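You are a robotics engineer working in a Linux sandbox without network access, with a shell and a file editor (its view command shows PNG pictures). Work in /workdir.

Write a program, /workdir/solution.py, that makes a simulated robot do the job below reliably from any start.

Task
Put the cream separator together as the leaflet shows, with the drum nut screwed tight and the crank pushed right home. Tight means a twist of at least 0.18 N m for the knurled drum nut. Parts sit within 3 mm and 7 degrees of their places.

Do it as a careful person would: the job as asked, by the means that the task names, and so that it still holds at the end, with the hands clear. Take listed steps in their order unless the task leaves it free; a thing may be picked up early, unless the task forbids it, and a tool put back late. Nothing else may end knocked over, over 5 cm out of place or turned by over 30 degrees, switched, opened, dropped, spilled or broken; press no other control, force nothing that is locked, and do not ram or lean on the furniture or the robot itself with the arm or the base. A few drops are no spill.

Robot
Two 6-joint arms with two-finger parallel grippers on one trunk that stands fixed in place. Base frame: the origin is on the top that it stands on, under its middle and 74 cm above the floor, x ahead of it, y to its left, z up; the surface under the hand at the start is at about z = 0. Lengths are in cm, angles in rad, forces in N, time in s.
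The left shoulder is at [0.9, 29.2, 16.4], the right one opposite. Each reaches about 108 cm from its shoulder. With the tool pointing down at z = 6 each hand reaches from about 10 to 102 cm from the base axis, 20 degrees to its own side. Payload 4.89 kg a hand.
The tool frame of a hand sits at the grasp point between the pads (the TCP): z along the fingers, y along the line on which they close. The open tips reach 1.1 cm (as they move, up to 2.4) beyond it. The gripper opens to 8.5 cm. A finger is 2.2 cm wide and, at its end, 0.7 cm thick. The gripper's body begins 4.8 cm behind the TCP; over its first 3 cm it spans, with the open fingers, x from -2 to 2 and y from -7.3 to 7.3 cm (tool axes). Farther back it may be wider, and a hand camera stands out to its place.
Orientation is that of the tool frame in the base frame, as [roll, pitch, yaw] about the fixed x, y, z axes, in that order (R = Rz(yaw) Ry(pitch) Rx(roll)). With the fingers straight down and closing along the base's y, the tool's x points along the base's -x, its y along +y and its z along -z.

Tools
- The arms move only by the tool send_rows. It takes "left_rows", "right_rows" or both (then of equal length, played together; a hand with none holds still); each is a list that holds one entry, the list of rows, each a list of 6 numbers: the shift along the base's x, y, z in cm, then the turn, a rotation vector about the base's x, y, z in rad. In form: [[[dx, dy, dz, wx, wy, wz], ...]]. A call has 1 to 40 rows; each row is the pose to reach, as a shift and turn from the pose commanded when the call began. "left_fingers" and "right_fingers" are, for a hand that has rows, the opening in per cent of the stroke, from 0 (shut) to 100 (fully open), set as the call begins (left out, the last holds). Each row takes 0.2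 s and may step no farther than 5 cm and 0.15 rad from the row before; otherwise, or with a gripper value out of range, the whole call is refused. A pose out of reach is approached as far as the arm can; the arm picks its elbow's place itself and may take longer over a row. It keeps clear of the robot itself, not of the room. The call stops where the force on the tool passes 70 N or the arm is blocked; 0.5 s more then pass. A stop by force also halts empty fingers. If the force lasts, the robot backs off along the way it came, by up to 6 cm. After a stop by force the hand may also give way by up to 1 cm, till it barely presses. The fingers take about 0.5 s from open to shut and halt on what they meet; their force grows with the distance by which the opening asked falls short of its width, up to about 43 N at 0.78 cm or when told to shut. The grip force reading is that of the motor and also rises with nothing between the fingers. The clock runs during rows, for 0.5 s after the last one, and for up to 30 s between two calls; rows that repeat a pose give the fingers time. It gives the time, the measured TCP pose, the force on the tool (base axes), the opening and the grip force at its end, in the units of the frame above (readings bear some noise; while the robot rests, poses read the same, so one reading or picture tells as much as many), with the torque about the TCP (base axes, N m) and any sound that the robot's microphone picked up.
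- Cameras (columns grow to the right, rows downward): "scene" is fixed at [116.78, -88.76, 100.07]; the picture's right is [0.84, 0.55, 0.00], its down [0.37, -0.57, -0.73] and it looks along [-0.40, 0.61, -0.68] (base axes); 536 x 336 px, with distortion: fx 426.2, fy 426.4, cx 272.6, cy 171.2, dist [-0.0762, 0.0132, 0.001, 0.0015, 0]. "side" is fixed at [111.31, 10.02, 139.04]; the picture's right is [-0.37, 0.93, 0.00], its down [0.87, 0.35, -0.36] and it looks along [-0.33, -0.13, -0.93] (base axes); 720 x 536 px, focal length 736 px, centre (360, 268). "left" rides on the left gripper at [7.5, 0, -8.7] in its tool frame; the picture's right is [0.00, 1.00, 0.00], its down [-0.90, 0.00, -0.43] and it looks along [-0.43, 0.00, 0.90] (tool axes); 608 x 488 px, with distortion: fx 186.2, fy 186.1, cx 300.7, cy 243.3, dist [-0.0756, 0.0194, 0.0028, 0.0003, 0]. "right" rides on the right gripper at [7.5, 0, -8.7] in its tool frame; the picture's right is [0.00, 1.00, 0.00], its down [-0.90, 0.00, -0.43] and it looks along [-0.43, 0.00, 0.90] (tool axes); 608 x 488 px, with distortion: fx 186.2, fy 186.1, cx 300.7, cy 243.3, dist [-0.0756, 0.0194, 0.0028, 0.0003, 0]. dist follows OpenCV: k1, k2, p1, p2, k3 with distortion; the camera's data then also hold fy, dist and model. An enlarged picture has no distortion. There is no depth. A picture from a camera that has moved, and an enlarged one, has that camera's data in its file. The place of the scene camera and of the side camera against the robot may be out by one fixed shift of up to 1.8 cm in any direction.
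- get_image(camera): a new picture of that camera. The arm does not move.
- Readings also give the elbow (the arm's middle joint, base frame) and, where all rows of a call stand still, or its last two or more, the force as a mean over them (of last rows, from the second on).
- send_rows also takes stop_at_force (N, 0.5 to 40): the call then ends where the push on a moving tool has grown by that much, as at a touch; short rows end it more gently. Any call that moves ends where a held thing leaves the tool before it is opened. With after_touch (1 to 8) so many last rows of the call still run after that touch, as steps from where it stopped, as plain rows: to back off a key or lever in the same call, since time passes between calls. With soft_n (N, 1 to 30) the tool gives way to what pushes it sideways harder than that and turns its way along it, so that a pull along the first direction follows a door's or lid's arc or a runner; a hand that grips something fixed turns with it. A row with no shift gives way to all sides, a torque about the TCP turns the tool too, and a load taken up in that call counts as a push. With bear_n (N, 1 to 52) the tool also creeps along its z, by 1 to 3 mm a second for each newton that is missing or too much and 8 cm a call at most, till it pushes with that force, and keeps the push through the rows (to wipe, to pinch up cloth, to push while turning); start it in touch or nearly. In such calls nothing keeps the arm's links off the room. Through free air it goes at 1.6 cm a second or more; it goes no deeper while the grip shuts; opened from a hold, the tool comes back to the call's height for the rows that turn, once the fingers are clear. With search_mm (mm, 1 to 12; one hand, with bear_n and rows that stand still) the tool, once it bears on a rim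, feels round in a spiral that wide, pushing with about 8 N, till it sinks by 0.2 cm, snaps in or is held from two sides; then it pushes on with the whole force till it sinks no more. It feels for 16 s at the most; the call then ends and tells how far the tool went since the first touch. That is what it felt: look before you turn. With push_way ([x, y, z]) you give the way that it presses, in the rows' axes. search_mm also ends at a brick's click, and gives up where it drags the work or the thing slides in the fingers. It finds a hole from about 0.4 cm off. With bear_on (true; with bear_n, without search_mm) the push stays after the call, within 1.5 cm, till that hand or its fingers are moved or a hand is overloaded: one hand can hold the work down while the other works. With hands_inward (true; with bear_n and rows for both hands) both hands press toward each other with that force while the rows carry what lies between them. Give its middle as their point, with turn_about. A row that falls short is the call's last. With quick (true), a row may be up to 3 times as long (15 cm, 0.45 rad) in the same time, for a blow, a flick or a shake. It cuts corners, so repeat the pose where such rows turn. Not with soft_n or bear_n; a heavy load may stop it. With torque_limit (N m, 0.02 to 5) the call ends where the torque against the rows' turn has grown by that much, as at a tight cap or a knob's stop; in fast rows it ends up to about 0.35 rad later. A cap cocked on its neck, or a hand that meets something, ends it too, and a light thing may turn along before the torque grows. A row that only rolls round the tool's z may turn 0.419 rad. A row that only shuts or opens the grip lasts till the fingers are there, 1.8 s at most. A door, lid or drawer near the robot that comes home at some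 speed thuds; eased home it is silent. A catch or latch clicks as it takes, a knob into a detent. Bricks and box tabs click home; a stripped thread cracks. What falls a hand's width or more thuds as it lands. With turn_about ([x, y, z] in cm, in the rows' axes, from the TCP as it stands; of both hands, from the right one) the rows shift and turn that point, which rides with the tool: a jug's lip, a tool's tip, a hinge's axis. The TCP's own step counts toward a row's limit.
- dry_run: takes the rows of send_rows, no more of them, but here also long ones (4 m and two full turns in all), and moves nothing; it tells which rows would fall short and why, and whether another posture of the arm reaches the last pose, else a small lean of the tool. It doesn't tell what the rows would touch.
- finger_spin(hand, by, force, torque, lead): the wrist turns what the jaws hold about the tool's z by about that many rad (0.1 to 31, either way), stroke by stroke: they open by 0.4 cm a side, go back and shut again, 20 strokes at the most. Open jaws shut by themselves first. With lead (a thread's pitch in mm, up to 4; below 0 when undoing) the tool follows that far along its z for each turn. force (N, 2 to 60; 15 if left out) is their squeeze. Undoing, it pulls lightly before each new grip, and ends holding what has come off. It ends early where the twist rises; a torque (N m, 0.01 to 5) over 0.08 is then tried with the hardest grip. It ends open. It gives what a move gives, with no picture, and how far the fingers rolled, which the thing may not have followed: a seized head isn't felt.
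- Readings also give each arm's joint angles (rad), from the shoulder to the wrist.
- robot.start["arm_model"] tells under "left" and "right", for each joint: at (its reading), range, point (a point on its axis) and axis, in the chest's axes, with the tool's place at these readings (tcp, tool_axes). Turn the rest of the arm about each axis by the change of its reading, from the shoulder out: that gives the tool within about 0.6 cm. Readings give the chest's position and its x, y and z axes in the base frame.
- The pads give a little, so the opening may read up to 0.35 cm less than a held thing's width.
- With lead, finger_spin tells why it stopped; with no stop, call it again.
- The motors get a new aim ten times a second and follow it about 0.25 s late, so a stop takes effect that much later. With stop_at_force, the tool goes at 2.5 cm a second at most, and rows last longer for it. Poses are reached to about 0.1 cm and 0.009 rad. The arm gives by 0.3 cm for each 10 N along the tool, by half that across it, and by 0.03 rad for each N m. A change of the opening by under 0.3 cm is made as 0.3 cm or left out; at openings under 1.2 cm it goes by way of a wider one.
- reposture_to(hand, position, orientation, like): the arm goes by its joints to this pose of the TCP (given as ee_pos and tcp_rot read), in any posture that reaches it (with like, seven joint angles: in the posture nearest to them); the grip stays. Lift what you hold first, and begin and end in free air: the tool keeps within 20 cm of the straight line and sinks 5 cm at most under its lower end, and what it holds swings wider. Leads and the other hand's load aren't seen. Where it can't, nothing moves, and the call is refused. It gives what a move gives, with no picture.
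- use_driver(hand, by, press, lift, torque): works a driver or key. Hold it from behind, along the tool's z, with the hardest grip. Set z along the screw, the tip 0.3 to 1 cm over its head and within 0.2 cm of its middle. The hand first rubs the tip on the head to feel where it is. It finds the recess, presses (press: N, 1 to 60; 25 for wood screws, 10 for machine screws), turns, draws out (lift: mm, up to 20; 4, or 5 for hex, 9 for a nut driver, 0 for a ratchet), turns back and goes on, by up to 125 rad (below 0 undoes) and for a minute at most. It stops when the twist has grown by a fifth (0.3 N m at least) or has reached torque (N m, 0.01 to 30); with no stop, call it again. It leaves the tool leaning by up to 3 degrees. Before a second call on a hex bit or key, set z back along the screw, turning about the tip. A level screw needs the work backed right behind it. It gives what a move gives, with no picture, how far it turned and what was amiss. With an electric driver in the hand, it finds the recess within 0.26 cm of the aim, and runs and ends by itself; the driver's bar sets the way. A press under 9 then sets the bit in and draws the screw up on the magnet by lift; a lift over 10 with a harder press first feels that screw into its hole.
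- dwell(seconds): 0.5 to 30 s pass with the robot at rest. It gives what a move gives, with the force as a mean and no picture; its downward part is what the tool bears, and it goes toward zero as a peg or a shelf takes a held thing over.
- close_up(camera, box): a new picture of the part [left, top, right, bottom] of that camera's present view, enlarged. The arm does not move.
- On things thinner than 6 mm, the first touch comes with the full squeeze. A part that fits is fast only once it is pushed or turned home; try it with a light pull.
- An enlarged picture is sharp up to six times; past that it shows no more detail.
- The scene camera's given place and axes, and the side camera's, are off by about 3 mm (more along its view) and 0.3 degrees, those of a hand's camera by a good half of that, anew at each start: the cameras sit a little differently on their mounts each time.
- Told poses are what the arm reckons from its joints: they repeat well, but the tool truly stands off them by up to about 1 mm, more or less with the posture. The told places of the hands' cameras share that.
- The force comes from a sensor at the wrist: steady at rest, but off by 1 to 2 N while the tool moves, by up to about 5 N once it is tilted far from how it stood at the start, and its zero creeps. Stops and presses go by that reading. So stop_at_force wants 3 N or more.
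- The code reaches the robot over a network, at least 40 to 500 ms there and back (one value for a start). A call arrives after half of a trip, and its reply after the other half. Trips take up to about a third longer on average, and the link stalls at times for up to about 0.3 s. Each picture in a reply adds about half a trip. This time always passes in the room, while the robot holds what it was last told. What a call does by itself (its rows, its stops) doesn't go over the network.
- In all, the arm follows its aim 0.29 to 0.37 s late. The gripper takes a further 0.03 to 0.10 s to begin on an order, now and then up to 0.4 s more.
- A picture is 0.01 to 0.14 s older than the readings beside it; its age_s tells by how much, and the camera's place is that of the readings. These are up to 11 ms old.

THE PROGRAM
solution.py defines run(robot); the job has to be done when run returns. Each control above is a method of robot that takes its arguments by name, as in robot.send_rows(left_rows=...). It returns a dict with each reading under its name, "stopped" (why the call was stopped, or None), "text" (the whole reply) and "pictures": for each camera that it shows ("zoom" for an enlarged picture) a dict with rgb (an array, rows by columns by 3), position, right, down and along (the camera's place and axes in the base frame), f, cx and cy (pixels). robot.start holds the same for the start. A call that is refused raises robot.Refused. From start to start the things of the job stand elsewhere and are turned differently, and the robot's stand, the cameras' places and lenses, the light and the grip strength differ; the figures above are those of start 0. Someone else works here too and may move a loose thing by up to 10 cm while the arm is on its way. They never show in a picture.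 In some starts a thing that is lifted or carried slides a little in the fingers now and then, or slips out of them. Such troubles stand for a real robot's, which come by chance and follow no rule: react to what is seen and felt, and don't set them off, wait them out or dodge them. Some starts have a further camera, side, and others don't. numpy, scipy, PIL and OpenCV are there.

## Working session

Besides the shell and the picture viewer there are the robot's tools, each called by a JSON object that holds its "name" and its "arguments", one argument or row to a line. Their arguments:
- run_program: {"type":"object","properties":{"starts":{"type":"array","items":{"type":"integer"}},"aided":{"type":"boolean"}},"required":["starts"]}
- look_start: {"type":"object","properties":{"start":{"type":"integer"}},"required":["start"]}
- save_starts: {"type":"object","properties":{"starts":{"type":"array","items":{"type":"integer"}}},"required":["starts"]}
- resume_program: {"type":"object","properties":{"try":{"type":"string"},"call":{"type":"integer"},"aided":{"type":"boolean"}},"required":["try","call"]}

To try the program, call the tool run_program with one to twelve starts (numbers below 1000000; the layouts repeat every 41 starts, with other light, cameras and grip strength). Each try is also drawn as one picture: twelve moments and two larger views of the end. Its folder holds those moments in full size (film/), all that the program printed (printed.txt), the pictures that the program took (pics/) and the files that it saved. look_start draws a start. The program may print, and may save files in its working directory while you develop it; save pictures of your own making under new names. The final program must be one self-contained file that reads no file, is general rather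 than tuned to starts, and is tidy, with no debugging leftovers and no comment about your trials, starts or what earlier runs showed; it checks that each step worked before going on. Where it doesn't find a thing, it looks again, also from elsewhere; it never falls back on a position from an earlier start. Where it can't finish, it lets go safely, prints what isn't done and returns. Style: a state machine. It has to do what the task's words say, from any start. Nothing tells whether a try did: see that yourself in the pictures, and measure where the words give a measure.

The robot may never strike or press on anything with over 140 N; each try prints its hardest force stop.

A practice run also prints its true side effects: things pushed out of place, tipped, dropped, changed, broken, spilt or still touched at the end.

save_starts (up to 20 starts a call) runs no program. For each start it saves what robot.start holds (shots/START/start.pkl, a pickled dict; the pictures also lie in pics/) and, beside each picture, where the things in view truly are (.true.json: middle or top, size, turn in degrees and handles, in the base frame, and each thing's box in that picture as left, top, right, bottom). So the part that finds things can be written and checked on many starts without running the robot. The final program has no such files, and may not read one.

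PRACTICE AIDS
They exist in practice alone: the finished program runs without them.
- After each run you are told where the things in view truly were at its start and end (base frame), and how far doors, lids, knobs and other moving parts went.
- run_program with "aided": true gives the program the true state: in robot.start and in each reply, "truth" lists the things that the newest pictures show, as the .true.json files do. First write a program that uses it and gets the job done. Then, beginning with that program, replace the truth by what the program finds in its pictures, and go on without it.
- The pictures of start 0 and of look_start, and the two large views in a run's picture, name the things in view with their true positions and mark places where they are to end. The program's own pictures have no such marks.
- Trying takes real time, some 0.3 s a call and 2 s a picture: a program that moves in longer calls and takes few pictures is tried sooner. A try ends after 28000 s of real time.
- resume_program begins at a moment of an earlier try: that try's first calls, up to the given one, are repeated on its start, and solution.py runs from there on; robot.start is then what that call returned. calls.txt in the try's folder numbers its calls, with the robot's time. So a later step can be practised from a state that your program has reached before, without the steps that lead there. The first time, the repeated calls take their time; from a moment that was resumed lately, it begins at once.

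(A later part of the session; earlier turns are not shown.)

```bash
cd /workdir/dev; cat b_table.py; cat z_dev.py; cat lg.sh
```

```text
class Grip:
    """A way to hold a part: the point between the pads, and the part's width there.

    The fingers close along the x of frame (the part's own, if left out). They and the point are turned about its z
    by one of spins, and lean about the closing line to either side by one of leans. bites tell where on the pads
    the point may lie: how far from their middle line and from their ends. gap is the room left on each side when
    they are open, ask the opening that is asked to hold the part. The hand comes and goes along its fingers, unless
    the grip is plumb. Fingers that stand out under the part let it go short of its place, by drop.
    """

    def __init__(self, point, width, bites, leans=(0,), spins=range(0, 180, 15), gap=0.5, ask=0.0, cost=0.0,
                 frame=Pose(), plumb=False, drop=0.0):
        self.point, self.width, self.frame, self.plumb = np.array(point, float), width, frame, plumb
        self.bites = sorted({(side * aside, deep) for aside, deep in bites for side in (-1, 1)})
        self.leans, self.spins = np.radians(np.union1d(leans, np.negative(leans))), np.radians(spins)
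        self.open, self.ask, self.cost, self.drop = min(width + 2 * gap, 8.5), ask, cost, drop

    def way_out(self, tool):
        return Z if self.plumb else -tool.axis

    def holds(self):
        """Each pose of the tool in the part's frame, with what it costs."""
        found = []
        for spin, lean, flip, (aside, deep) in itertools.product(self.spins, self.leans, (1, -1), self.bites):
            R = turn(Z * spin) @ turn(X * lean) @ np.c_[flip * Y, flip * X, -Z]
            tool = Pose(turn(Z * spin) @ self.point - R @ [aside, 0, tip_reach(self.width) - deep], R)
            found.append((self.cost + abs(lean) + 0.4 * abs(aside), self.frame @ tool))
        return found


class Part:
    """A kind of thing: its shape and colour, how it is wont to rest, and its grips.

    tilts are its turns about its own x as it is wont to lie, rests the turns in which to put it down, best first.
    From a tilt of up to rights it falls upright by itself. period is the turn about its axis that leaves it looking
    the same (0 for a turned part). A thing with a round core is found by that core first.
    """

    def __init__(self, name, shape, colour="plain", grips=(), count=1, tilts=(0,), rests=(np.eye(3),), rights=0,
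                 period=0.0, cored=False):
        self.name, self.shape, self.colour, self.grips, self.count = name, shape, colour, grips, count
        self.tilts, self.rests, self.rights, self.period = np.radians(tilts), rests, np.radians(rights), period
        self.core = Shape(shape.pieces[0]) if cored else None

    def at_rest(self, R):
        """Whether the part lies in one of its rests with these axes."""
        return any(R[2] @ rest[2] > 0.97 if self.period else abs(R[2, 2] - rest[2, 2]) < 0.03 for rest in self.rests)


FULL = 2 * np.pi
SLANTS = (15, 30, 45, 55, 65, 80, 95, 110, 125)
LYING = turn(X * np.pi / 2)
ON_SOCKET = turn(-Y * np.arctan2(4.85, 1.5))  # the crank stands on its socket's mouth and its arm's end
CORNERS = [(0, 0.8), (0.55, 0.55), (0.8, 0.3)]


def by_tube(height):
    """The grip on a spout's tube, which leaves it at this height."""
    return Grip((0, 0, 2.9), 1.3, CORNERS[:2], (20, 35, 50, 70, 90), range(0, 180, 30), cost=3,
                frame=Pose((4.2, 0, height), swing(Z, (4.95, 0, -0.55))))


stand = Part("stand", STAND, "any", period=FULL, cored=True)
tray = Part("tray", TRAY, period=FULL)
mat = Part("mat", MAT, period=np.pi)
leaflet = Part("leaflet", LEAFLET, period=FULL)
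tub = Part("tub", TUB, period=np.pi)
pedestal = Part("pedestal", PEDESTAL)
FIXTURES = [tray, mat, leaflet, tub, pedestal]

drum = Part("drum bottom", DRUM, tilts=(0, 40, 107), rights=15, grips=[
    Grip((0, 0, 8.3), 1.2, [(0, 1.5)]), Grip((0, 0, 5.5), 1.2, CORNERS[:2], SLANTS, cost=0.5),
    Grip((0, 0, 1.65), 6.2, CORNERS[:2], SLANTS[2:], cost=2)])
WALL = dict(point=(2.82, 0, 0.06), width=0.5, bites=[(1.1, 0)], leans=(45,), gap=0.4, plumb=True, drop=0.4)
seal = Part("seal", SEAL, "red", grips=[Grip(**WALL, spins=range(0, 360, 30))])
RAISED_WALL = [Grip(**WALL, spins=(0,)), Grip(**WALL, spins=(-15, 15), cost=0.5)]
ON_RIM = [Grip((3.42, 0, 0.5), 0, [(0, 0)], spins=(0,), gap=0), Grip((0, 3.82, 0.5), 0, [(0, 0)], spins=(-90,), gap=0)]
BEHIND_RIM = [Grip((-4.05, 0, 0), 0, [(0, 0)], spins=(0,), gap=0), Grip((0, -4.45, 0), 0, [(0, 0)], spins=(-90,), gap=0)]
distributor = Part("distributor", DISTRIBUTOR, rights=40, grips=[
    Grip((0, 0, 3.5), 1.7, [(0, 1.2)]), Grip((0, 0, 3.0), 1.7, CORNERS, SLANTS, cost=0.5)])
BY_RIM = Grip((0, 0, 0), 5.2, CORNERS, (0, *SLANTS), cost=2, drop=0.55)
disc = Part("cone disc", DISC, count=7, rights=70, grips=[
    Grip((0, 0, 0), 5.2, [(0, 0.78)], drop=0.55), Grip((0, 0, 1.35), 2.6, [(0, 0.4)], ask=2.2, cost=1), BY_RIM])
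brass_cone = Part("brass cone", BRASS_CONE, "brass", rights=65, grips=[Grip((0, 0, 1.85), 2.0, [(0, 0.35)]), BY_RIM])
hood = Part("hood", HOOD, rights=40, grips=[
    Grip((0, 0, 3.2), 6.0, [(0, 1.0)]), Grip((0, 0, 5.9), 3.0, [(0, 0.35)], cost=1),
    Grip((0, 0, 3.0), 6.0, [(0, 0.8)], SLANTS, cost=1)])
nut = Part("drum nut", NUT, "brass", rights=62, grips=[
    Grip((0, 0, 0.6), 2.9, [(0, 0.35)]), Grip((0, 0, 0.55), 2.9, CORNERS[1:], SLANTS, cost=2)])
steel_spout = Part("steel spout", STEEL_SPOUT, rights=50, period=FULL, cored=True, grips=[
    Grip((0, 0, 5.35), 7.9, [(0, 0.28)]), by_tube(3.5)])
cream_spout = Part("cream spout", CREAM_SPOUT, rights=50, period=FULL, cored=True, grips=[
    Grip((0, 0, 5.45), 4.85, [(0, 0.5)]), Grip((0, 0, 5.45), 4.85, CORNERS[2:], SLANTS[:5], cost=2), by_tube(2.6)])
chamber = Part("float chamber", CHAMBER, rights=45, grips=[Grip((0, 0, 2.2), 5.8, [(0, 0.8)], (0, *SLANTS))])
TO_POUR = Grip((0, 0, 2.2), 5.8, [(0, 1.2)], (62, 70))
milk_float = Part("float", FLOAT, rights=70, grips=[
    Grip((0, 0, 1.55), 1.2, [(0, 0.38)], gap=0.3), Grip((0, 0, 0.5), 4.4, CORNERS, (0, *SLANTS), cost=2)])
tank = Part("tank", TANK, rights=70, grips=[
    Grip((0, 0, 2.0), 1.8, [(0, 0.7)]), Grip((0, 0, 2.0), 1.8, CORNERS[1:2], (15, 30), cost=1),
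    Grip((0, 0, 0.3), 6.7, CORNERS[2:], (110, 125), cost=2)])
stopper = Part("stopper", STOPPER, "dark", tilts=(90,), rests=[LYING], period=np.pi, grips=[
    Grip((0, 0, 6.9), 3.4, [(0, 0.45), (0.75, 0.35), (0.8, 0.25)], (0, *SLANTS[:-1]), (0,), gap=0.4),
    *[Grip((0, 0, z), 1.0, [(0, 0.35), (0.8, 0.25)], SLANTS[:-1], (0,), gap=0.4, cost=0.5) for z in (2.5, 3.5, 4.5)],
    Grip((0, 0, 6.9), 1.14, [(0, 0.5)], spins=(90,), cost=0.3)])
crank = Part("crank", CRANK, "red", tilts=(90, -90), rests=[ON_SOCKET, LYING, LYING.T], period=FULL, grips=[
    Grip((0, -1.4, 0), 2.0, [(0, 0.7)], range(10, 65, 10), (90,)),
    *[Grip((1.95, 0, z), 0.9, [(0.7, 0.4), (0.4, 0.6)], (45, 55, 65), (0,), gap=0.35, cost=1) for z in (-2.3, -2.7)],
    *[Grip((0, 0, z), 2.0, CORNERS[:2], range(30, 155, 15), (0,), frame=Pose((2.4, 0, -5), ALONG_X)) for z in (2.0, 3.0)],
    Grip((1.2, 0, 0), 2.4, CORNERS[:2], range(45, 140, 15), (0,), cost=1)])
PARTS = [drum, seal, distributor, disc, brass_cone, hood, nut, steel_spout, cream_spout, chamber, milk_float, tank,
         stopper, crank]
REVERSIBLE = [seal, nut]  # either way up


class Step:
    """One step of the leaflet: where a part sits in the stand's frame, and how it gets there.

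    It comes along way from a distance of travel, takes hold at a distance of mouth and is let go at a distance of
    drop. It is then pressed with press, and the wrist must be free to turn clockwise by sweep.
    """

    def __init__(self, part, place, travel, mouth, yaw=0.0, way=Z, drop=0.0, press=0.0, sweep=0.0):
        self.part, self.seat = part, upright(place, np.radians(yaw))
        self.travel, self.mouth, self.way, self.drop, self.press, self.sweep = travel, mouth, way, drop, press, sweep


SHAFT_TOP = 15.6  # of the seated drum bottom


def over_shaft(part, height, mouth=SHAFT_TOP, **how):
    return Step(part, Z * height, SHAFT_TOP + 0.7 - height, mouth - height, **how)


STEPS = [
    Step(drum, Z * 5.8, 1.8, 0.9, sweep=2.0),
    over_shaft(seal, 7.6),
    over_shaft(distributor, 8.0),
    *[over_shaft(disc, 8.1 + 0.5 * k, 11.4, drop=0.3 * (k == 0)) for k in range(disc.count)],
    over_shaft(brass_cone, 11.6, 14.35),
    over_shaft(hood, 8.0, 9.45, press=10),
    over_shaft(nut, 14.35, drop=0.9, sweep=4.0),
    Step(steel_spout, Z * 5.9, 10.5, 0.7, yaw=195, press=8),
    Step(cream_spout, Z * 11.0, 5.4, 0.7, yaw=280, press=8),
    Step(chamber, Z * 16.1, 1.6, 0.7, press=8),
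    Step(milk_float, Z * 17.1, 3.0, 2.3),
    Step(tank, Z * 18.6, 1.8, 0.8, press=8),
    Step(stopper, Z * 19.6, 2.6, 1.6, press=5),
    Step(crank, (8.8, 0, SHAFT_LEVEL), 3.0, 2.1, way=X, drop=1.2)]


# ---- development logging (not part of the final program)
import time, pickle
def r2(v,n=2): return np.round(np.asarray(v,float),n).tolist()
def ps(P): return '%s y%.0f t%.1f'%(r2(P.p),np.degrees(P.yaw),np.degrees(P.tilt))
NAMES={'stand':'separator stand','seal':'drum seal','distributor':'milk distributor','hood':'drum hood','float':'milk float','stopper':'milk stopper','crank':'separator crank'}
SHAPES={id(p.shape):p.name for p in PARTS+FIXTURES+[stand]}
DEV={'job':None,'n':0,'state':'','truth':[]}
_fit=fit_shape
def fit_shape(shape,pose,views,free,others=(),*a,**k):
    f=_fit(shape,pose,views,free,others,*a,**k); show(f,shape,pose,views,others); return f
def show(f,shape,pose,views,others):
    if views and not isinstance(views[0],TopView) and not DEV.get('quiet'):
        name=SHAPES.get(id(shape),'machine'); m=f.pose(shape.middle)
        T=sorted([t for t in DEV['truth'] if t['name']==NAMES.get(name,name)],key=lambda t:np.linalg.norm(m-t['centre']))
        print('      fit %s s%.2f n%d d%s -> %s'%(name,f.support,f.count,r2(f.pose.p-pose.p),ps(f.pose)),('err %s t%s'%(r2(m-T[0]['centre']),T[0]['tilt']) if T else ''),'#%d'%DEV['n'])
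        v=views[-1]; im=v.rgb[:,:,::-1].copy(); pts,_=seen_edges(shape,f.pose,v,others)
        for u,w in v.project(f.pose(pts)):
            if abs(u)<5000 and abs(w)<5000: cv2.circle(im,(int(u*16),int(w*16)),14,(0,255,0),-1,cv2.LINE_AA,4)
        cv2.imwrite('o%03d_%s_%s.jpg'%(DEV['n'],DEV['state'],name.replace(' ','_')),im,[1,80]); DEV['n']+=1
_anew=fit_anew
def fit_anew(shape,pose,views,free,others=(),frame=np.eye(3)):
    q=DEV.get('quiet'); DEV['quiet']=True; f=_anew(shape,pose,views,free,others,frame); DEV['quiet']=q
    show(f,shape,pose,views,others); return f
_call=Link.call
def call(self,control,**a):
    r=_call(self,control,**a); DEV['calls']=DEV.get('calls',0)+1
    if r.get('truth'): DEV['truth']=r['truth']
    job=DEV['job']; h=job.hand
    opts={k:(r2(v) if not isinstance(v,str) else v) for k,v in a.items() if not k.endswith('_rows') and k not in('hand','push_way')}
    notes=[l[:230] for l in r['text'].split('\n') if not l.startswith(('clock','left_','right_','chest','stops so far','Nothing in')) and 'joints allow' not in l and 'changed by as much as was asked' not in l and l.strip()]
    if control!='close_up' and (notes or r['stopped'] or set(opts)-{'left_fingers','right_fingers'} or opts):
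        print('    c%d %s %s -> %s w%.2f F%s T%s'%(DEV['calls'],control.replace('send_rows',''),str(opts).replace("'",''),r2(h.pose.p),h.opening,r2(h.force,1),r2(h.reading('torque'))),('load '+ps(h.load)) if h.held else '',' | '.join(notes))
    return r
Link.call=call
def logged(name):
    f=getattr(Job,name)
    def g(self):
        DEV['job']=self; DEV['state']=name; t=time.process_time()
        print('%s %s %s t=%.0f c%d'%(name.upper(),STEPS[self.done].part.name if self.done<len(STEPS) else '',self.hand.side,self.link.last['clock'],DEV.get('calls',0)),flush=True)
        s=f(self)
        if name=='survey' and self.machine:
            for h in self.hands: print('   calib',h.side,r2(h.correction.p),r2(np.degrees(rotvec_of(h.correction.R))))
            print('   '+'; '.join('%s %s %.2f'%(t.part.name,ps(t.pose),t.support) for t in [self.machine]+self.fixtures+self.loose),'missing',[p.name for p in self.missing()])
            pickle.dump([(t.part.name,t.pose.p,t.pose.R,t.support) for t in [self.machine]+self.fixtures+self.loose],open('found.pkl','wb'))
        if name=='search': print('   '+'; '.join('%s %s %.2f'%(t.part.name,ps(t.pose),t.support) for t in self.loose if t.part is self.step.part),'missing',[p.name for p in self.missing()])
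        if name in('choose','approach','carry') and self.plan: print('      plan',self.hand.side,'cost %.2f lean %.0f'%(self.plan.cost,np.degrees(lean_of(self.plan.tool))),r2(self.plan.tool.p),'j',r2(self.plan.joints,1),'cpu %.1f'%(time.process_time()-t))
        return s
    setattr(Job,name,g)
for s_ in State:
    if s_ is not State.END: logged(s_.name.lower())

_onlook=Onlooker.look
def onlook(self,point,machine,blinds,others=()):
    DEV['quiet']=True; t=time.process_time()
    v=_onlook(self,point,machine,blinds,others); DEV['quiet']=False
    s=_fit(machine.shape,machine.pose,v,np.zeros(6),others,(0.04,)) if v else Fit(None)
    print('      onlook',len(v),None if self.error is None else r2(self.error),'s%.2f n%d cpu%.1f'%(s.support,s.count,time.process_time()-t))
    return v
Onlooker.look=onlook

import sys
_run=run
def run(robot):
    sys.stdout=open('log.txt','w',buffering=1)
    try: _run(robot)
    except Exception:
        import traceback; print('crash',traceback.format_exc()[-500:].replace('\n',' | '))
    finally: sys.stdout=sys.__stdout__; print(''.join(l for l in open('log.txt') if l[0].islower() or l.startswith(('Not put','The '))) [-700:])

def raw_view(v): return dict(jpg=cv2.imencode('.png',v.rgb)[1],p=v.camera.p,R=v.camera.R,f=v.f,centre=v.centre,blind=[(b.p,b.R) for _,b in v.blinds[:1]])
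def raw_things(ts): return [(t.part.name,t.pose.p,t.pose.R,t.support) for t in ts]
def truth_of(part,m):
    T=sorted([t for t in DEV['truth'] if t['name']==NAMES.get(part.name,part.name)],key=lambda t:np.linalg.norm(m-t['centre']))
    return ('err %s t%s'%(r2(m-T[0]['centre'],1),T[0]['tilt'])) if T else ''
_locate=locate
def locate(part,sights,area,known):
    DEV['quiet']=True; t=time.process_time(); n=DEV['loc']=DEV.get('loc',0)+1
    pickle.dump(dict(part=part.name,sights=[[raw_view(v) for v in s] for s in sights],area=area,known=raw_things(known),done=DEV['job'].done,truth=DEV['truth']),open('loc%02d.pkl'%n,'wb'))
    r=_locate(part,sights,area,known); DEV['quiet']=False
    print('      locate L%d %s cpu%.0f:'%(n,part.name,time.process_time()-t),'; '.join('%s %.2f %s'%(ps(x.pose),x.support,truth_of(part,x.middle)) for x in r[:3]))
    return r
_recheck=Job.recheck
def recheck(self,sights):
    DEV['quiet']=True; before={t:t.pose for t in self.loose}; _recheck(self,sights); DEV['quiet']=False
    ch=['%s %s'%(t.part.name,'gone %.2f'%t.support if t not in self.loose else 'moved %s %.2f'%(r2(t.pose.p-P.p),t.support)) for t,P in before.items() if t not in self.loose or t.pose is not P]
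    if ch: print('      recheck','; '.join(ch))
Job.recheck=recheck
_retry=Job.retry
def retry(self,why,*a):
    if 'left the' in why: print('      LOST at',r2(self.spot,1),'stand',r2(self.machine.pose.p[:2],1))
    return _retry(self,why,*a)
Job.retry=retry
#!/bin/bash
# lg.sh RUN [from-regex] [n]: compact log
f=/workdir/runs/$1/log.txt
awk -v re="${2:-^SURVEY}" '$0~re{p=1} p' $f | grep -v -E "fingers: 100.0\} .*w8.[45].* T\[[^]]*\] *$|^RELEASE|^GRIP" | sed -E 's/ T\[[^]]*\]//; s/(left|right)_fingers/f/; s/stop_at_force/saf/; s/; the commanded pose is now.*//; s/, /,/g; s/^ +/ /' | cut -c1-${W:-190} | head -${3:-60}
```

```bash
cd /workdir/dev; grep -n -E "^[a-z]" /workdir/runs/039_start10/log.txt | head -40; grep -n "^SURVEY" -A60 /workdir/runs/039_start10/log.txt | grep -E "stand \[.*; " | cut -c1-1600
```

```text
293:cone disc: there is no room to take it
309:cone disc: there is no room to take it
325:cone disc: there is no room to take it
343:cone disc: there is no room to take it
361:cone disc: there is no room to take it
377:cone disc: there is no room to take it
393:cone disc: there is no room to take it
411:cone disc: there is no room to take it
428:cone disc: there is no room to take it
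444:cone disc: there is no room to take it
462:cone disc: there is no room to take it
480:cone disc: there is no room to take it
498:cone disc: there is no room to take it
514:cone disc: there is no room to take it
530:cone disc: there is no room to take it
548:cone disc: there is no room to take it
564:cone disc: there is no room to take it
580:cone disc: there is no room to take it
596:cone disc: there is no room to take it
614:cone disc: there is no room to take it
630:cone disc: there is no room to take it
646:cone disc: there is no room to take it
664:cone disc: there is no room to take it
680:cone disc: there is no room to take it
21-   stand [56.39, -2.52, -0.05] y-135 t0.0 0.43; leaflet [37.13, -8.37, -0.01] y2 t0.0 0.36; mat [56.81, 24.6, 0.0] y-0 t0.0 0.38; tray [44.17, -40.18, 0.01] y0 t0.0 0.49; tub [32.85, 47.52, 0.01] y-0 t0.0 0.24; pedestal [44.17, -40.18, 0.01] y0 t0.0 1.00; seal [44.19, -40.18, 1.66] y-0 t2.1 0.72; hood [44.14, -23.38, 0.8] y-4 t0.5 0.69; cone disc [60.97, -31.73, 1.62] y-0 t0.1 0.64; cone disc [61.0, -40.13, 1.6] y0 t0.3 0.64; float chamber [47.57, 11.62, 0.61] y-1 t19.8 0.64; cone disc [69.41, -40.11, 1.53] y0 t0.3 0.64; cone disc [69.33, -31.68, 1.62] y-0 t0.4 0.64; drum bottom [33.28, -36.42, 0.07] y-0 t0.6 0.63; drum nut [54.56, -47.96, 0.81] y-0 t1.3 0.63; cream spout [59.93, 30.07, 0.93] y95 t0.6 0.61; brass cone [70.93, 5.26, -0.19] y0 t0.6 0.61; cone disc [69.32, -23.3, 1.6] y-0 t0.3 0.61; cone disc [74.26, -51.6, 0.22] y1 t12.8 0.58; distributor [46.17, -31.19, 0.79] y-1 t0.6 0.58; crank [55.19, -26.76, 1.61] y91 t90.2 0.53; float [52.63, -40.18, 0.73] y-0 t0.8 0.52; cone disc [59.93, -54.07, 0.03] y0 t12.9 0.51; stopper [51.86, -37.61, 1.57] y142 t91.8 0.51; steel spout [71.22, 26.08, 0.8] y93 t0.5 0.48; tank [42.67, 28.06, 0.41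] y-0 t1.7 0.48 missing []
```

```bash
cd /workdir/dev; ls /workdir/runs/039_start10 | head; ls /workdir/runs/039_start10/film; cat b_parts.py
```

```text
calls.txt
film
film.png
found.pkl
loc01.pkl
loc02.pkl
loc03.pkl
loc04.pkl
loc05.pkl
loc06.pkl
00_0s.png
01_36s.png
02_87s.png
03_194s.png
04_282s.png
05_400s.png
06_583s.png
07_887s.png
08_1185s.png
09_1487s.png
10_1752s.png
11_1970s.png

# ------------------------------------------------------------------- parts
# A part's origin is the middle of its underside, z its axis.

ALONG_X = turn(Y * np.pi / 2)


def rod(a, b, radius):
    a, b = np.array(a, float), np.array(b, float)
    length = np.linalg.norm(b - a)
    return Lathe([(0, 0), (radius, 0), (radius, length), (0, length)], Pose(a, swing(Z, b - a)), plain=(1, 2))


def link(a, b, width, thickness):
    """A flat bar between two points (y, z) of the gripper."""
    a, b = np.r_[0, a], np.r_[0, b]
    return Block((-width / 2, -thickness / 2, -0.5), (width / 2, thickness / 2, np.linalg.norm(b - a) + 0.5),
                 Pose(a, turn(-X * np.arctan2(b[1] - a[1], b[2] - a[2]))))


def tip_reach(opening):
    """How far the finger tips stand beyond the TCP."""
    return -3.3 + float(np.sqrt(5.72 ** 2 - (opening / 2 - 0.6) ** 2))


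@functools.lru_cache(maxsize=None)
def gripper_shape(opening):
    half, tip, shut = opening / 2, tip_reach(opening), 1 - opening / 8.5
    pieces = [Block((-2, -3.7, -8), (2, 3.7, -6)), Block((-2, -2.2, -6), (2, 2.2, -4.8)),
              Block((-4.5, -2, -12.5), (-2, 2, -8.3)), Block((3, -1.6, -12.5), (9.8, 1.6, -9.2)),
              Lathe([(0, -19), (4, -19), (4, -13), (3.8, -7.5), (0, -7.5)])]
    for s in (-1, 1):
        pieces += [Block((-1.1, s * half, tip - 3.75), (1.1, s * (half + 0.7), tip)),
                   Block((-0.8, s * (half + 0.7), tip - 4.4), (0.8, s * (half + 1.35), tip - 0.6)),
                   link((s * (half + 0.75), tip - 4.45), (s * (half + 2.55), tip - 5.1), 2.7, 1.1),
                   link((s * 1.32, -7.75), (s * (half + 0.75), tip - 4.45), 3.8, 1.1),
                   link((s * (half + 2.55), tip - 5.1), (s * (6.3 - 0.75 * shut), -8.7 + 2.4 * shut), 2.2, 1.2)]
    return Shape(*pieces)


def gripper(opening):
    return gripper_shape(round(float(np.clip(opening, 0, 8.5)), 1))


SEAT_LEVEL = 5.4  # of the stand's steel plate
SHAFT_LEVEL = 7.5  # of the crank shaft
SHAFT_END = 10.9

STAND = Shape(
    Lathe([(4.6, 1.4), (4.6, 5.0), (4.65, 5.0), (4.65, SEAT_LEVEL), (3.98, SEAT_LEVEL), (3.98, 6.3), (3.82, 6.5),
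           (3.68, 6.5), (3.68, SEAT_LEVEL), (0, SEAT_LEVEL)], plain=(0, 1)),
    Block((-0.5, -0.5, SEAT_LEVEL), (0.5, 0.5, 6.7)),
    Block((8.6, -0.5, SHAFT_LEVEL - 0.5), (SHAFT_END, 0.5, SHAFT_LEVEL + 0.5)),
    Lathe([(0, 5.6), (2.8, 5.9), (2.8, 8.4), (0, 8.8)], Pose((0, 0, SHAFT_LEVEL), ALONG_X)),
    Block((5.75, -1.77, 1.4), (8.45, 1.77, 5.4)),
    Block((-6.4, -6.2, 0.2), (8.8, 6.2, 1.35), trim=1.8))
DRUM = Shape(
    Lathe([(0, 1.5), (3.1, 1.5), (3.1, 1.8), (2.47, 1.8), (2.47, 2.02), (2.3, 2.2), (0.6, 2.2), (0.6, 9.62),
           (0.48, 9.8), (0, 9.8)]),
    Block((-1.27, -1.27, 0), (1.27, 1.27, 1.5)))
SEAL = Shape(Lathe([(2.54, 0), (3.05, 0), (3.05, 0.4), (2.54, 0.4), (2.54, 0)]))
DISTRIBUTOR = Shape(Lathe([(0.76, 0), (2.15, 0), (2.15, 0.08), (0.97, 1.2), (0.85, 1.2), (0.85, 4.5), (0.77, 4.6),
                           (0.64, 4.6), (0.64, 0.12), (0.76, 0)]))
DISC = Shape(Lathe([(2.36, 0), (2.6, 0), (1.3, 1.28), (1.3, 1.42), (1.14, 1.61), (0.915, 1.61), (0.915, 1.22),
                    (1.22, 1.22), (2.36, 0)]))
BRASS_CONE = Shape(Lathe([(2.36, 0), (2.6, 0), (1.31, 1.27), (1.31, 1.42), (1.0, 1.42), (1.0, 2.2), (0.66, 2.2),
                          (0.66, 1.25), (1.22, 1.25), (2.36, 0)]))
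HOOD = Shape(Lathe([(2.83, 0), (3, 0), (3, 4), (1.5, 5.5), (1.5, 6.3), (0.65, 6.3), (0.65, 6.15), (2.73, 3.9),
                    (2.73, 0.15), (2.83, 0)], plain=(7,)))
NUT = Shape(Lathe([(0.63, 0), (1.5, 0), (1.5, 1.0), (1.45, 1.1), (0.63, 1.1), (0.63, 0)], plain=(2,)))
STEEL_SPOUT = Shape(
    Lathe([(4.11, 0), (4.3, 0), (4.3, 5), (3.95, 5), (3.95, 5.6), (3.79, 5.8), (3.65, 5.8), (3.65, 5), (4.01, 4.7),
           (4.01, 0.15), (4.11, 0)], plain=(8,)),
    rod((4.2, 0, 3.5), (9.15, 0, 2.95), 0.65), rod((9.15, 0, 2.95), (10, 0, 2), 0.65))
CREAM_SPOUT = Shape(
    Lathe([(4.11, 0), (4.3, 0), (4.3, 3.55), (2.42, 4.85), (2.42, 5.92), (2.18, 5.92), (2.06, 5.77), (2.06, 4.85),
           (4.01, 3.45), (4.01, 0.15), (4.11, 0)], plain=(8,)),
    rod((4.2, 0, 2.6), (9.15, 0, 2.05), 0.68), rod((9.15, 0, 2.05), (10.1, 0, 1), 0.68))
CHAMBER = Shape(Lathe([(0, 0), (1.85, 0), (2.03, 0.3), (2.03, 0.7), (2.9, 0.7), (2.9, 3.18), (2.78, 3.3), (2.6, 3.3),
                       (2.6, 1), (0, 1)], plain=(2,)))
FLOAT = Shape(Lathe([(0, 0), (2.05, 0), (2.2, 0.15), (2.2, 0.82), (2.05, 1.02), (0.6, 1.02), (0.6, 1.9), (0.5, 2),
                     (0, 2)]))
TANK = Shape(Lathe([(0, 0.8), (3.05, 0.8), (3.11, 0), (3.35, 0), (3.35, 0.8), (6.28, 2.73), (6.7, 6.2), (6.83, 6.4),
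                    (6.67, 6.6), (6.5, 6.35), (6.08, 2.78), (3.08, 1), (0.9, 1), (0.9, 2.6), (0.62, 2.6), (0.62, 1),
                    (0, 1)], plain=(6, 8)))
STOPPER = Shape(Lathe([(0, 0), (0.33, 0), (0.5, 0.3), (0.5, 6.3)]), Block((-1.7, -0.57, 6.3), (1.7, 0.57, 7.5), trim=0.15))
# The crank's origin is the mouth of its socket; x runs out along the shaft, z from the handle to the hub.
CRANK = Shape(Block((0, -1, -1), (2.4, 1, 1)), Block((1.5, -0.55, -5.85), (2.4, 0.55, -1), trim=0.15),
              Lathe([(0, 0), (0.7, 0), (1, 0.45), (1, 3.75), (0.7, 4.2), (0, 4.2)], Pose((2.4, 0, -5), ALONG_X), plain=(2, 3)))
PEG = [(0.95, 0.8), (0.95, 2.9), (0.72, 2.9), (0.72, 3.3), (0, 3.3)]
PEDESTAL = Shape(Lathe([(2.64, 0.8), (2.64, 1.7), (2.08, 1.7), (2.08, 2.1), (0, 2.1)]))  # the seal's, at the tray's origin
HOLDER = np.array([8.4, 8.4, 0.8])  # the foot of the stopper's holder
TRAY = Shape(
    Block((-4.25, -12.65, 0), (29.45, 21.05, 0.8)), Block((-0.42, -8.82, 0.8), (0.42, -7.98, 1.7)),
    Block(HOLDER - [1.12, 1.12, 0], HOLDER + [1.12, 1.12, 1.6]),
    *[Lathe(PEG, Pose((x, y, 0))) for x in (16.8, 25.2) for y in (-8.4, 0, 8.4, 16.8)])
MAT = Shape(Block((-16.85, -12.45, 0), (16.85, 12.45, 0.8)))
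TUB = Shape(Block((-13.4, -8.1, 0), (13.4, 8.1, 8), trim=2))
LEAFLET = Shape(Block((-0.3, -21, 0.2), (0, 21, 30.2), Pose(R=turn(-Y * np.pi / 6))))
```

```bash
cd /workdir/dev; sed -n 276,345p /workdir/runs/039_start10/log.txt | cut -c1-260
```

```text
      fit machine s0.36 n993 d[0.0, -0.01, -0.01] -> [56.44, -2.56, -0.05] y-135 t0.0  #76
      onlook 1 [-1.31, 0.58, 0.18] s0.46 n646 cpu0.2
      fit cone disc s0.66 n367 d[-0.12, -0.07, -0.06] -> [56.33, -2.56, 16.71] y67 t0.3 err [-0.07, -0.06, -0.09] t0 #77
INSERT cone disc right t=546 c199
    c200  {stop_at_force: 4.0} -> [56.62, -2.54, 14.08] w2.56 F[0.1, -0.4, 0.6] T[0.06, -0.01, 0.0] load [56.5, -2.62, 10.53] y67 t0.4 
RELEASE cone disc right t=556 c200
    c201  {right_fingers: 42.35} -> [56.62, -2.54, 14.08] w3.60 F[0.3, -0.4, 0.3] T[0.03, 0.0, -0.01] load [56.5, -2.62, 10.53] y67 t0.4 
CHECK cone disc right t=560 c202
      onlook 1 [-1.3, 0.58, 0.16] s0.47 n837 cpu0.2
      fit cone disc s0.56 n335 d[0.05, -0.03, -0.02] -> [56.49, -2.59, 10.53] y-135 t0.1 err [-0.11, -0.09, -0.06] t0 #78
      fit cone disc s0.56 n335 d[0.05, -0.03, -0.51] -> [56.49, -2.58, 10.54] y-135 t0.1 err [-0.11, -0.09, -0.06] t0 #79
      fit cone disc s0.48 n354 d[-0.06, 0.03, -0.78] -> [56.38, -2.53, 10.77] y-135 t0.8 err [-0.21, -0.04, 0.18] t0 #80
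      fit machine s0.50 n1902 d[0.0, 0.0, 0.0] -> [56.44, -2.56, -0.05] y-135 t0.0  #81
      fit machine s0.55 n1595 d[0.0, 0.0, 0.0] -> [56.44, -2.56, -0.05] y-135 t0.0  #82
CHOOSE cone disc right t=560 c204
      plan right cost 0.15 lean 0 [56.56, -2.5, 14.1] j [0.5, 0.4, 1.6, 2.0, 1.6, 0.8] cpu 9.1
DRAG cone disc right t=560 c204
cone disc: there is no room to take it
HUNT cone disc right t=560 c204
    c205  {right_fingers: 100.0} -> [74.46, -51.73, 26.03] w8.53 F[0.1, -0.4, 0.0] T[0.06, 0.01, -0.03]  
    c207  {right_fingers: 100.0} -> [74.45, -51.66, 25.98] w8.53 F[0.5, -0.6, -0.1] T[0.07, 0.04, -0.02]  
    c209  {right_fingers: 100.0} -> [74.4, -51.67, 26.07] w8.53 F[0.3, -0.1, -0.1] T[0.02, 0.01, -0.03]  
      locate L1 cone disc cpu7: [74.24, -51.77, 0.19] y0 t11.6 0.55 err [-0.1, -0.0, -0.3] t12; [74.25, -52.23, 2.68] y153 t160.2 0.32 err [-0.1, -0.2, 0.6] t12; [87.21, -58.77, 3.91] y0 t66.3 0.30 err [12.7, -7.7, 2.9] t12
    c211  {right_fingers: 100.0} -> [74.27, -51.77, 10.95] w8.53 F[-0.1, -0.1, 0.1] T[0.01, -0.04, 0.01]  
    c213  {right_fingers: 100.0} -> [74.19, -51.8, 10.93] w8.53 F[0.3, -0.9, -0.3] T[0.13, 0.01, -0.01]  
    c215  {right_fingers: 100.0} -> [74.24, -51.74, 11.01] w8.53 F[0.0, -0.2, 0.0] T[0.03, -0.03, -0.02]  
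      fit cone disc s0.69 n913 d[0.01, -0.02, 0.22] -> [74.25, -51.8, 0.41] y0 t11.6 err [-0.1, -0.06, -0.1] t12 #83
      fit cone disc s0.63 n922 d[0.0, 0.0, 0.0] -> [74.25, -51.8, 0.41] y0 t11.6 err [-0.1, -0.06, -0.1] t12 #84
      fit cone disc s0.20 n896 d[0.17, -0.37, -0.61] -> [74.41, -52.6, 2.06] y164 t134.2 err [-0.08, -0.22, 0.2] t12 #85
      fit cone disc s0.19 n911 d[0.0, 0.0, 0.0] -> [74.41, -52.6, 2.06] y164 t134.2 err [-0.08, -0.22, 0.2] t12 #86
CHOOSE cone disc right t=617 c216
      plan right cost 0.15 lean 0 [56.56, -2.5, 14.1] j [0.5, 0.4, 1.6, 2.0, 1.6, 0.8] cpu 8.8
DRAG cone disc right t=617 c216
cone disc: there is no room to take it
HUNT cone disc right t=617 c216
    c217  {right_fingers: 100.0} -> [74.41, -51.85, 26.01] w8.53 F[0.4, -0.8, -0.2] T[0.12, 0.03, -0.03]  
    c219  {right_fingers: 100.0} -> [74.46, -51.9, 26.0] w8.53 F[0.1, -0.6, 0.1] T[0.08, -0.03, -0.02]  
    c221  {right_fingers: 100.0} -> [74.39, -51.82, 25.98] w8.53 F[0.3, -0.8, -0.4] T[0.12, 0.01, -0.02]  
      locate L2 cone disc cpu6: [74.25, -51.78, 0.11] y0 t11.2 0.53 err [-0.1, -0.0, -0.4] t12; [87.22, -58.9, 3.8] y0 t66.3 0.31 err [12.7, -7.8, 2.8] t12; [74.44, -51.3, 2.09] y1 t146.6 0.30 err [-0.0, 0.1, 0.1] t12
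    c223  {right_fingers: 100.0} -> [74.23, -51.82, 10.96] w8.53 F[-0.1, -0.6, 0.1] T[0.08, -0.03, -0.02]  
    c225  {right_fingers: 100.0} -> [74.18, -51.74, 10.88] w8.53 F[0.4, -0.2, -0.1] T[0.02, 0.03, -0.02]  
    c227  {right_fingers: 100.0} -> [74.29, -51.76, 10.86] w8.53 F[0.3, -0.5, 0.1] T[0.07, 0.02, -0.03]  
      fit cone disc s0.69 n918 d[-0.01, -0.03, 0.32] -> [74.24, -51.81, 0.44] y0 t11.7 err [-0.11, -0.07, -0.07] t12 #87
      fit cone disc s0.68 n923 d[0.0, 0.0, 0.0] -> [74.24, -51.81, 0.44] y0 t11.7 err [-0.11, -0.07, -0.07] t12 #88
      fit cone disc s0.14 n806 d[-0.11, 0.3, 0.01] -> [74.33, -51.0, 2.1] y3 t138.1 err [-0.09, 0.27, 0.2] t12 #89
      fit cone disc s0.13 n859 d[0.0, 0.0, 0.0] -> [74.33, -51.0, 2.1] y3 t138.1 err [-0.09, 0.27, 0.2] t12 #90
CHOOSE cone disc right t=675 c228
      plan right cost 0.15 lean 0 [56.56, -2.5, 14.1] j [0.5, 0.4, 1.6, 2.0, 1.6, 0.8] cpu 8.8
DRAG cone disc right t=675 c228
cone disc: there is no room to take it
HUNT cone disc right t=675 c228
    c229  {right_fingers: 100.0} -> [74.37, -51.91, 26.08] w8.53 F[0.1, -0.2, -0.3] T[0.01, 0.0, -0.03]  
    c231  {right_fingers: 100.0} -> [74.39, -51.89, 25.97] w8.53 F[0.3, -0.7, -0.3] T[0.08, 0.02, -0.04]  
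    c233  {right_fingers: 100.0} -> [74.4, -51.87, 25.97] w8.53 F[0.0, -0.5, -0.2] T[0.06, -0.03, -0.03]  
      locate L3 cone disc cpu7: [74.26, -51.77, 0.15] y0 t11.3 0.55 err [-0.1, -0.0, -0.4] t12; [74.44, -51.28, 2.14] y1 t146.6 0.31 err [-0.0, 0.1, 0.2] t12; [73.8, -51.62, 2.16] y76 t137.0 0.31 err [-0.2, 0.0, 0.3] t12
    c235  {right_fingers: 100.0} -> [74.23, -51.73, 11.01] w8.53 F[0.4, -0.4, 0.0] T[0.06, 0.01, -0.01]  
    c237  {right_fingers: 100.0} -> [74.26, -51.75, 10.93] w8.53 F[0.5, -0.7, 0.0] T[0.09, 0.03, -0.02]  
    c239  {right_fingers: 100.0} -> [74.29, -51.77, 10.92] w8.53 F[0.3, -0.9, -0.2] T[0.11, 0.02, -0.03]  
      fit cone disc s0.69 n921 d[-0.02, -0.02, 0.29] -> [74.24, -51.79, 0.45] y0 t11.7 err [-0.11, -0.05, -0.07] t12 #91
      fit cone disc s0.65 n924 d[0.0, 0.0, 0.0] -> [74.24, -51.79, 0.45] y0 t11.7 err [-0.11, -0.05, -0.07] t12 #92
      fit cone disc s0.14 n814 d[-0.12, 0.28, 0.06] -> [74.31, -51.0, 2.2] y3 t137.5 err [-0.1, 0.26, 0.31] t12 #93
      fit cone disc s0.13 n855 d[0.0, 0.0, 0.0] -> [74.31, -51.0, 2.2] y3 t137.5 err [-0.1, 0.26, 0.31] t12 #94
      fit cone disc s0.18 n791 d[-0.01, -0.03, 0.16] -> [73.79, -51.65, 2.32] y77 t149.3 err [-0.31, 0.06, 0.33] t12 #95
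      fit cone disc s0.17 n845 d[0.0, 0.0, 0.0] -> [73.79, -51.65, 2.32] y77 t149.3 err [-0.31, 0.06, 0.33] t12 #96
CHOOSE cone disc right t=734 c240
      plan right cost 0.15 lean 0 [56.56, -2.5, 14.1] j [0.5, 0.4, 1.6, 2.0, 1.6, 0.8] cpu 8.6
DRAG cone disc right t=734 c240
cone disc: there is no room to take it
HUNT cone disc right t=734 c240
    c241  {right_fingers: 100.0} -> [74.36, -51.83, 26.0] w8.53 F[0.7, -0.6, -0.4] T[0.07, 0.07, -0.02]  
```

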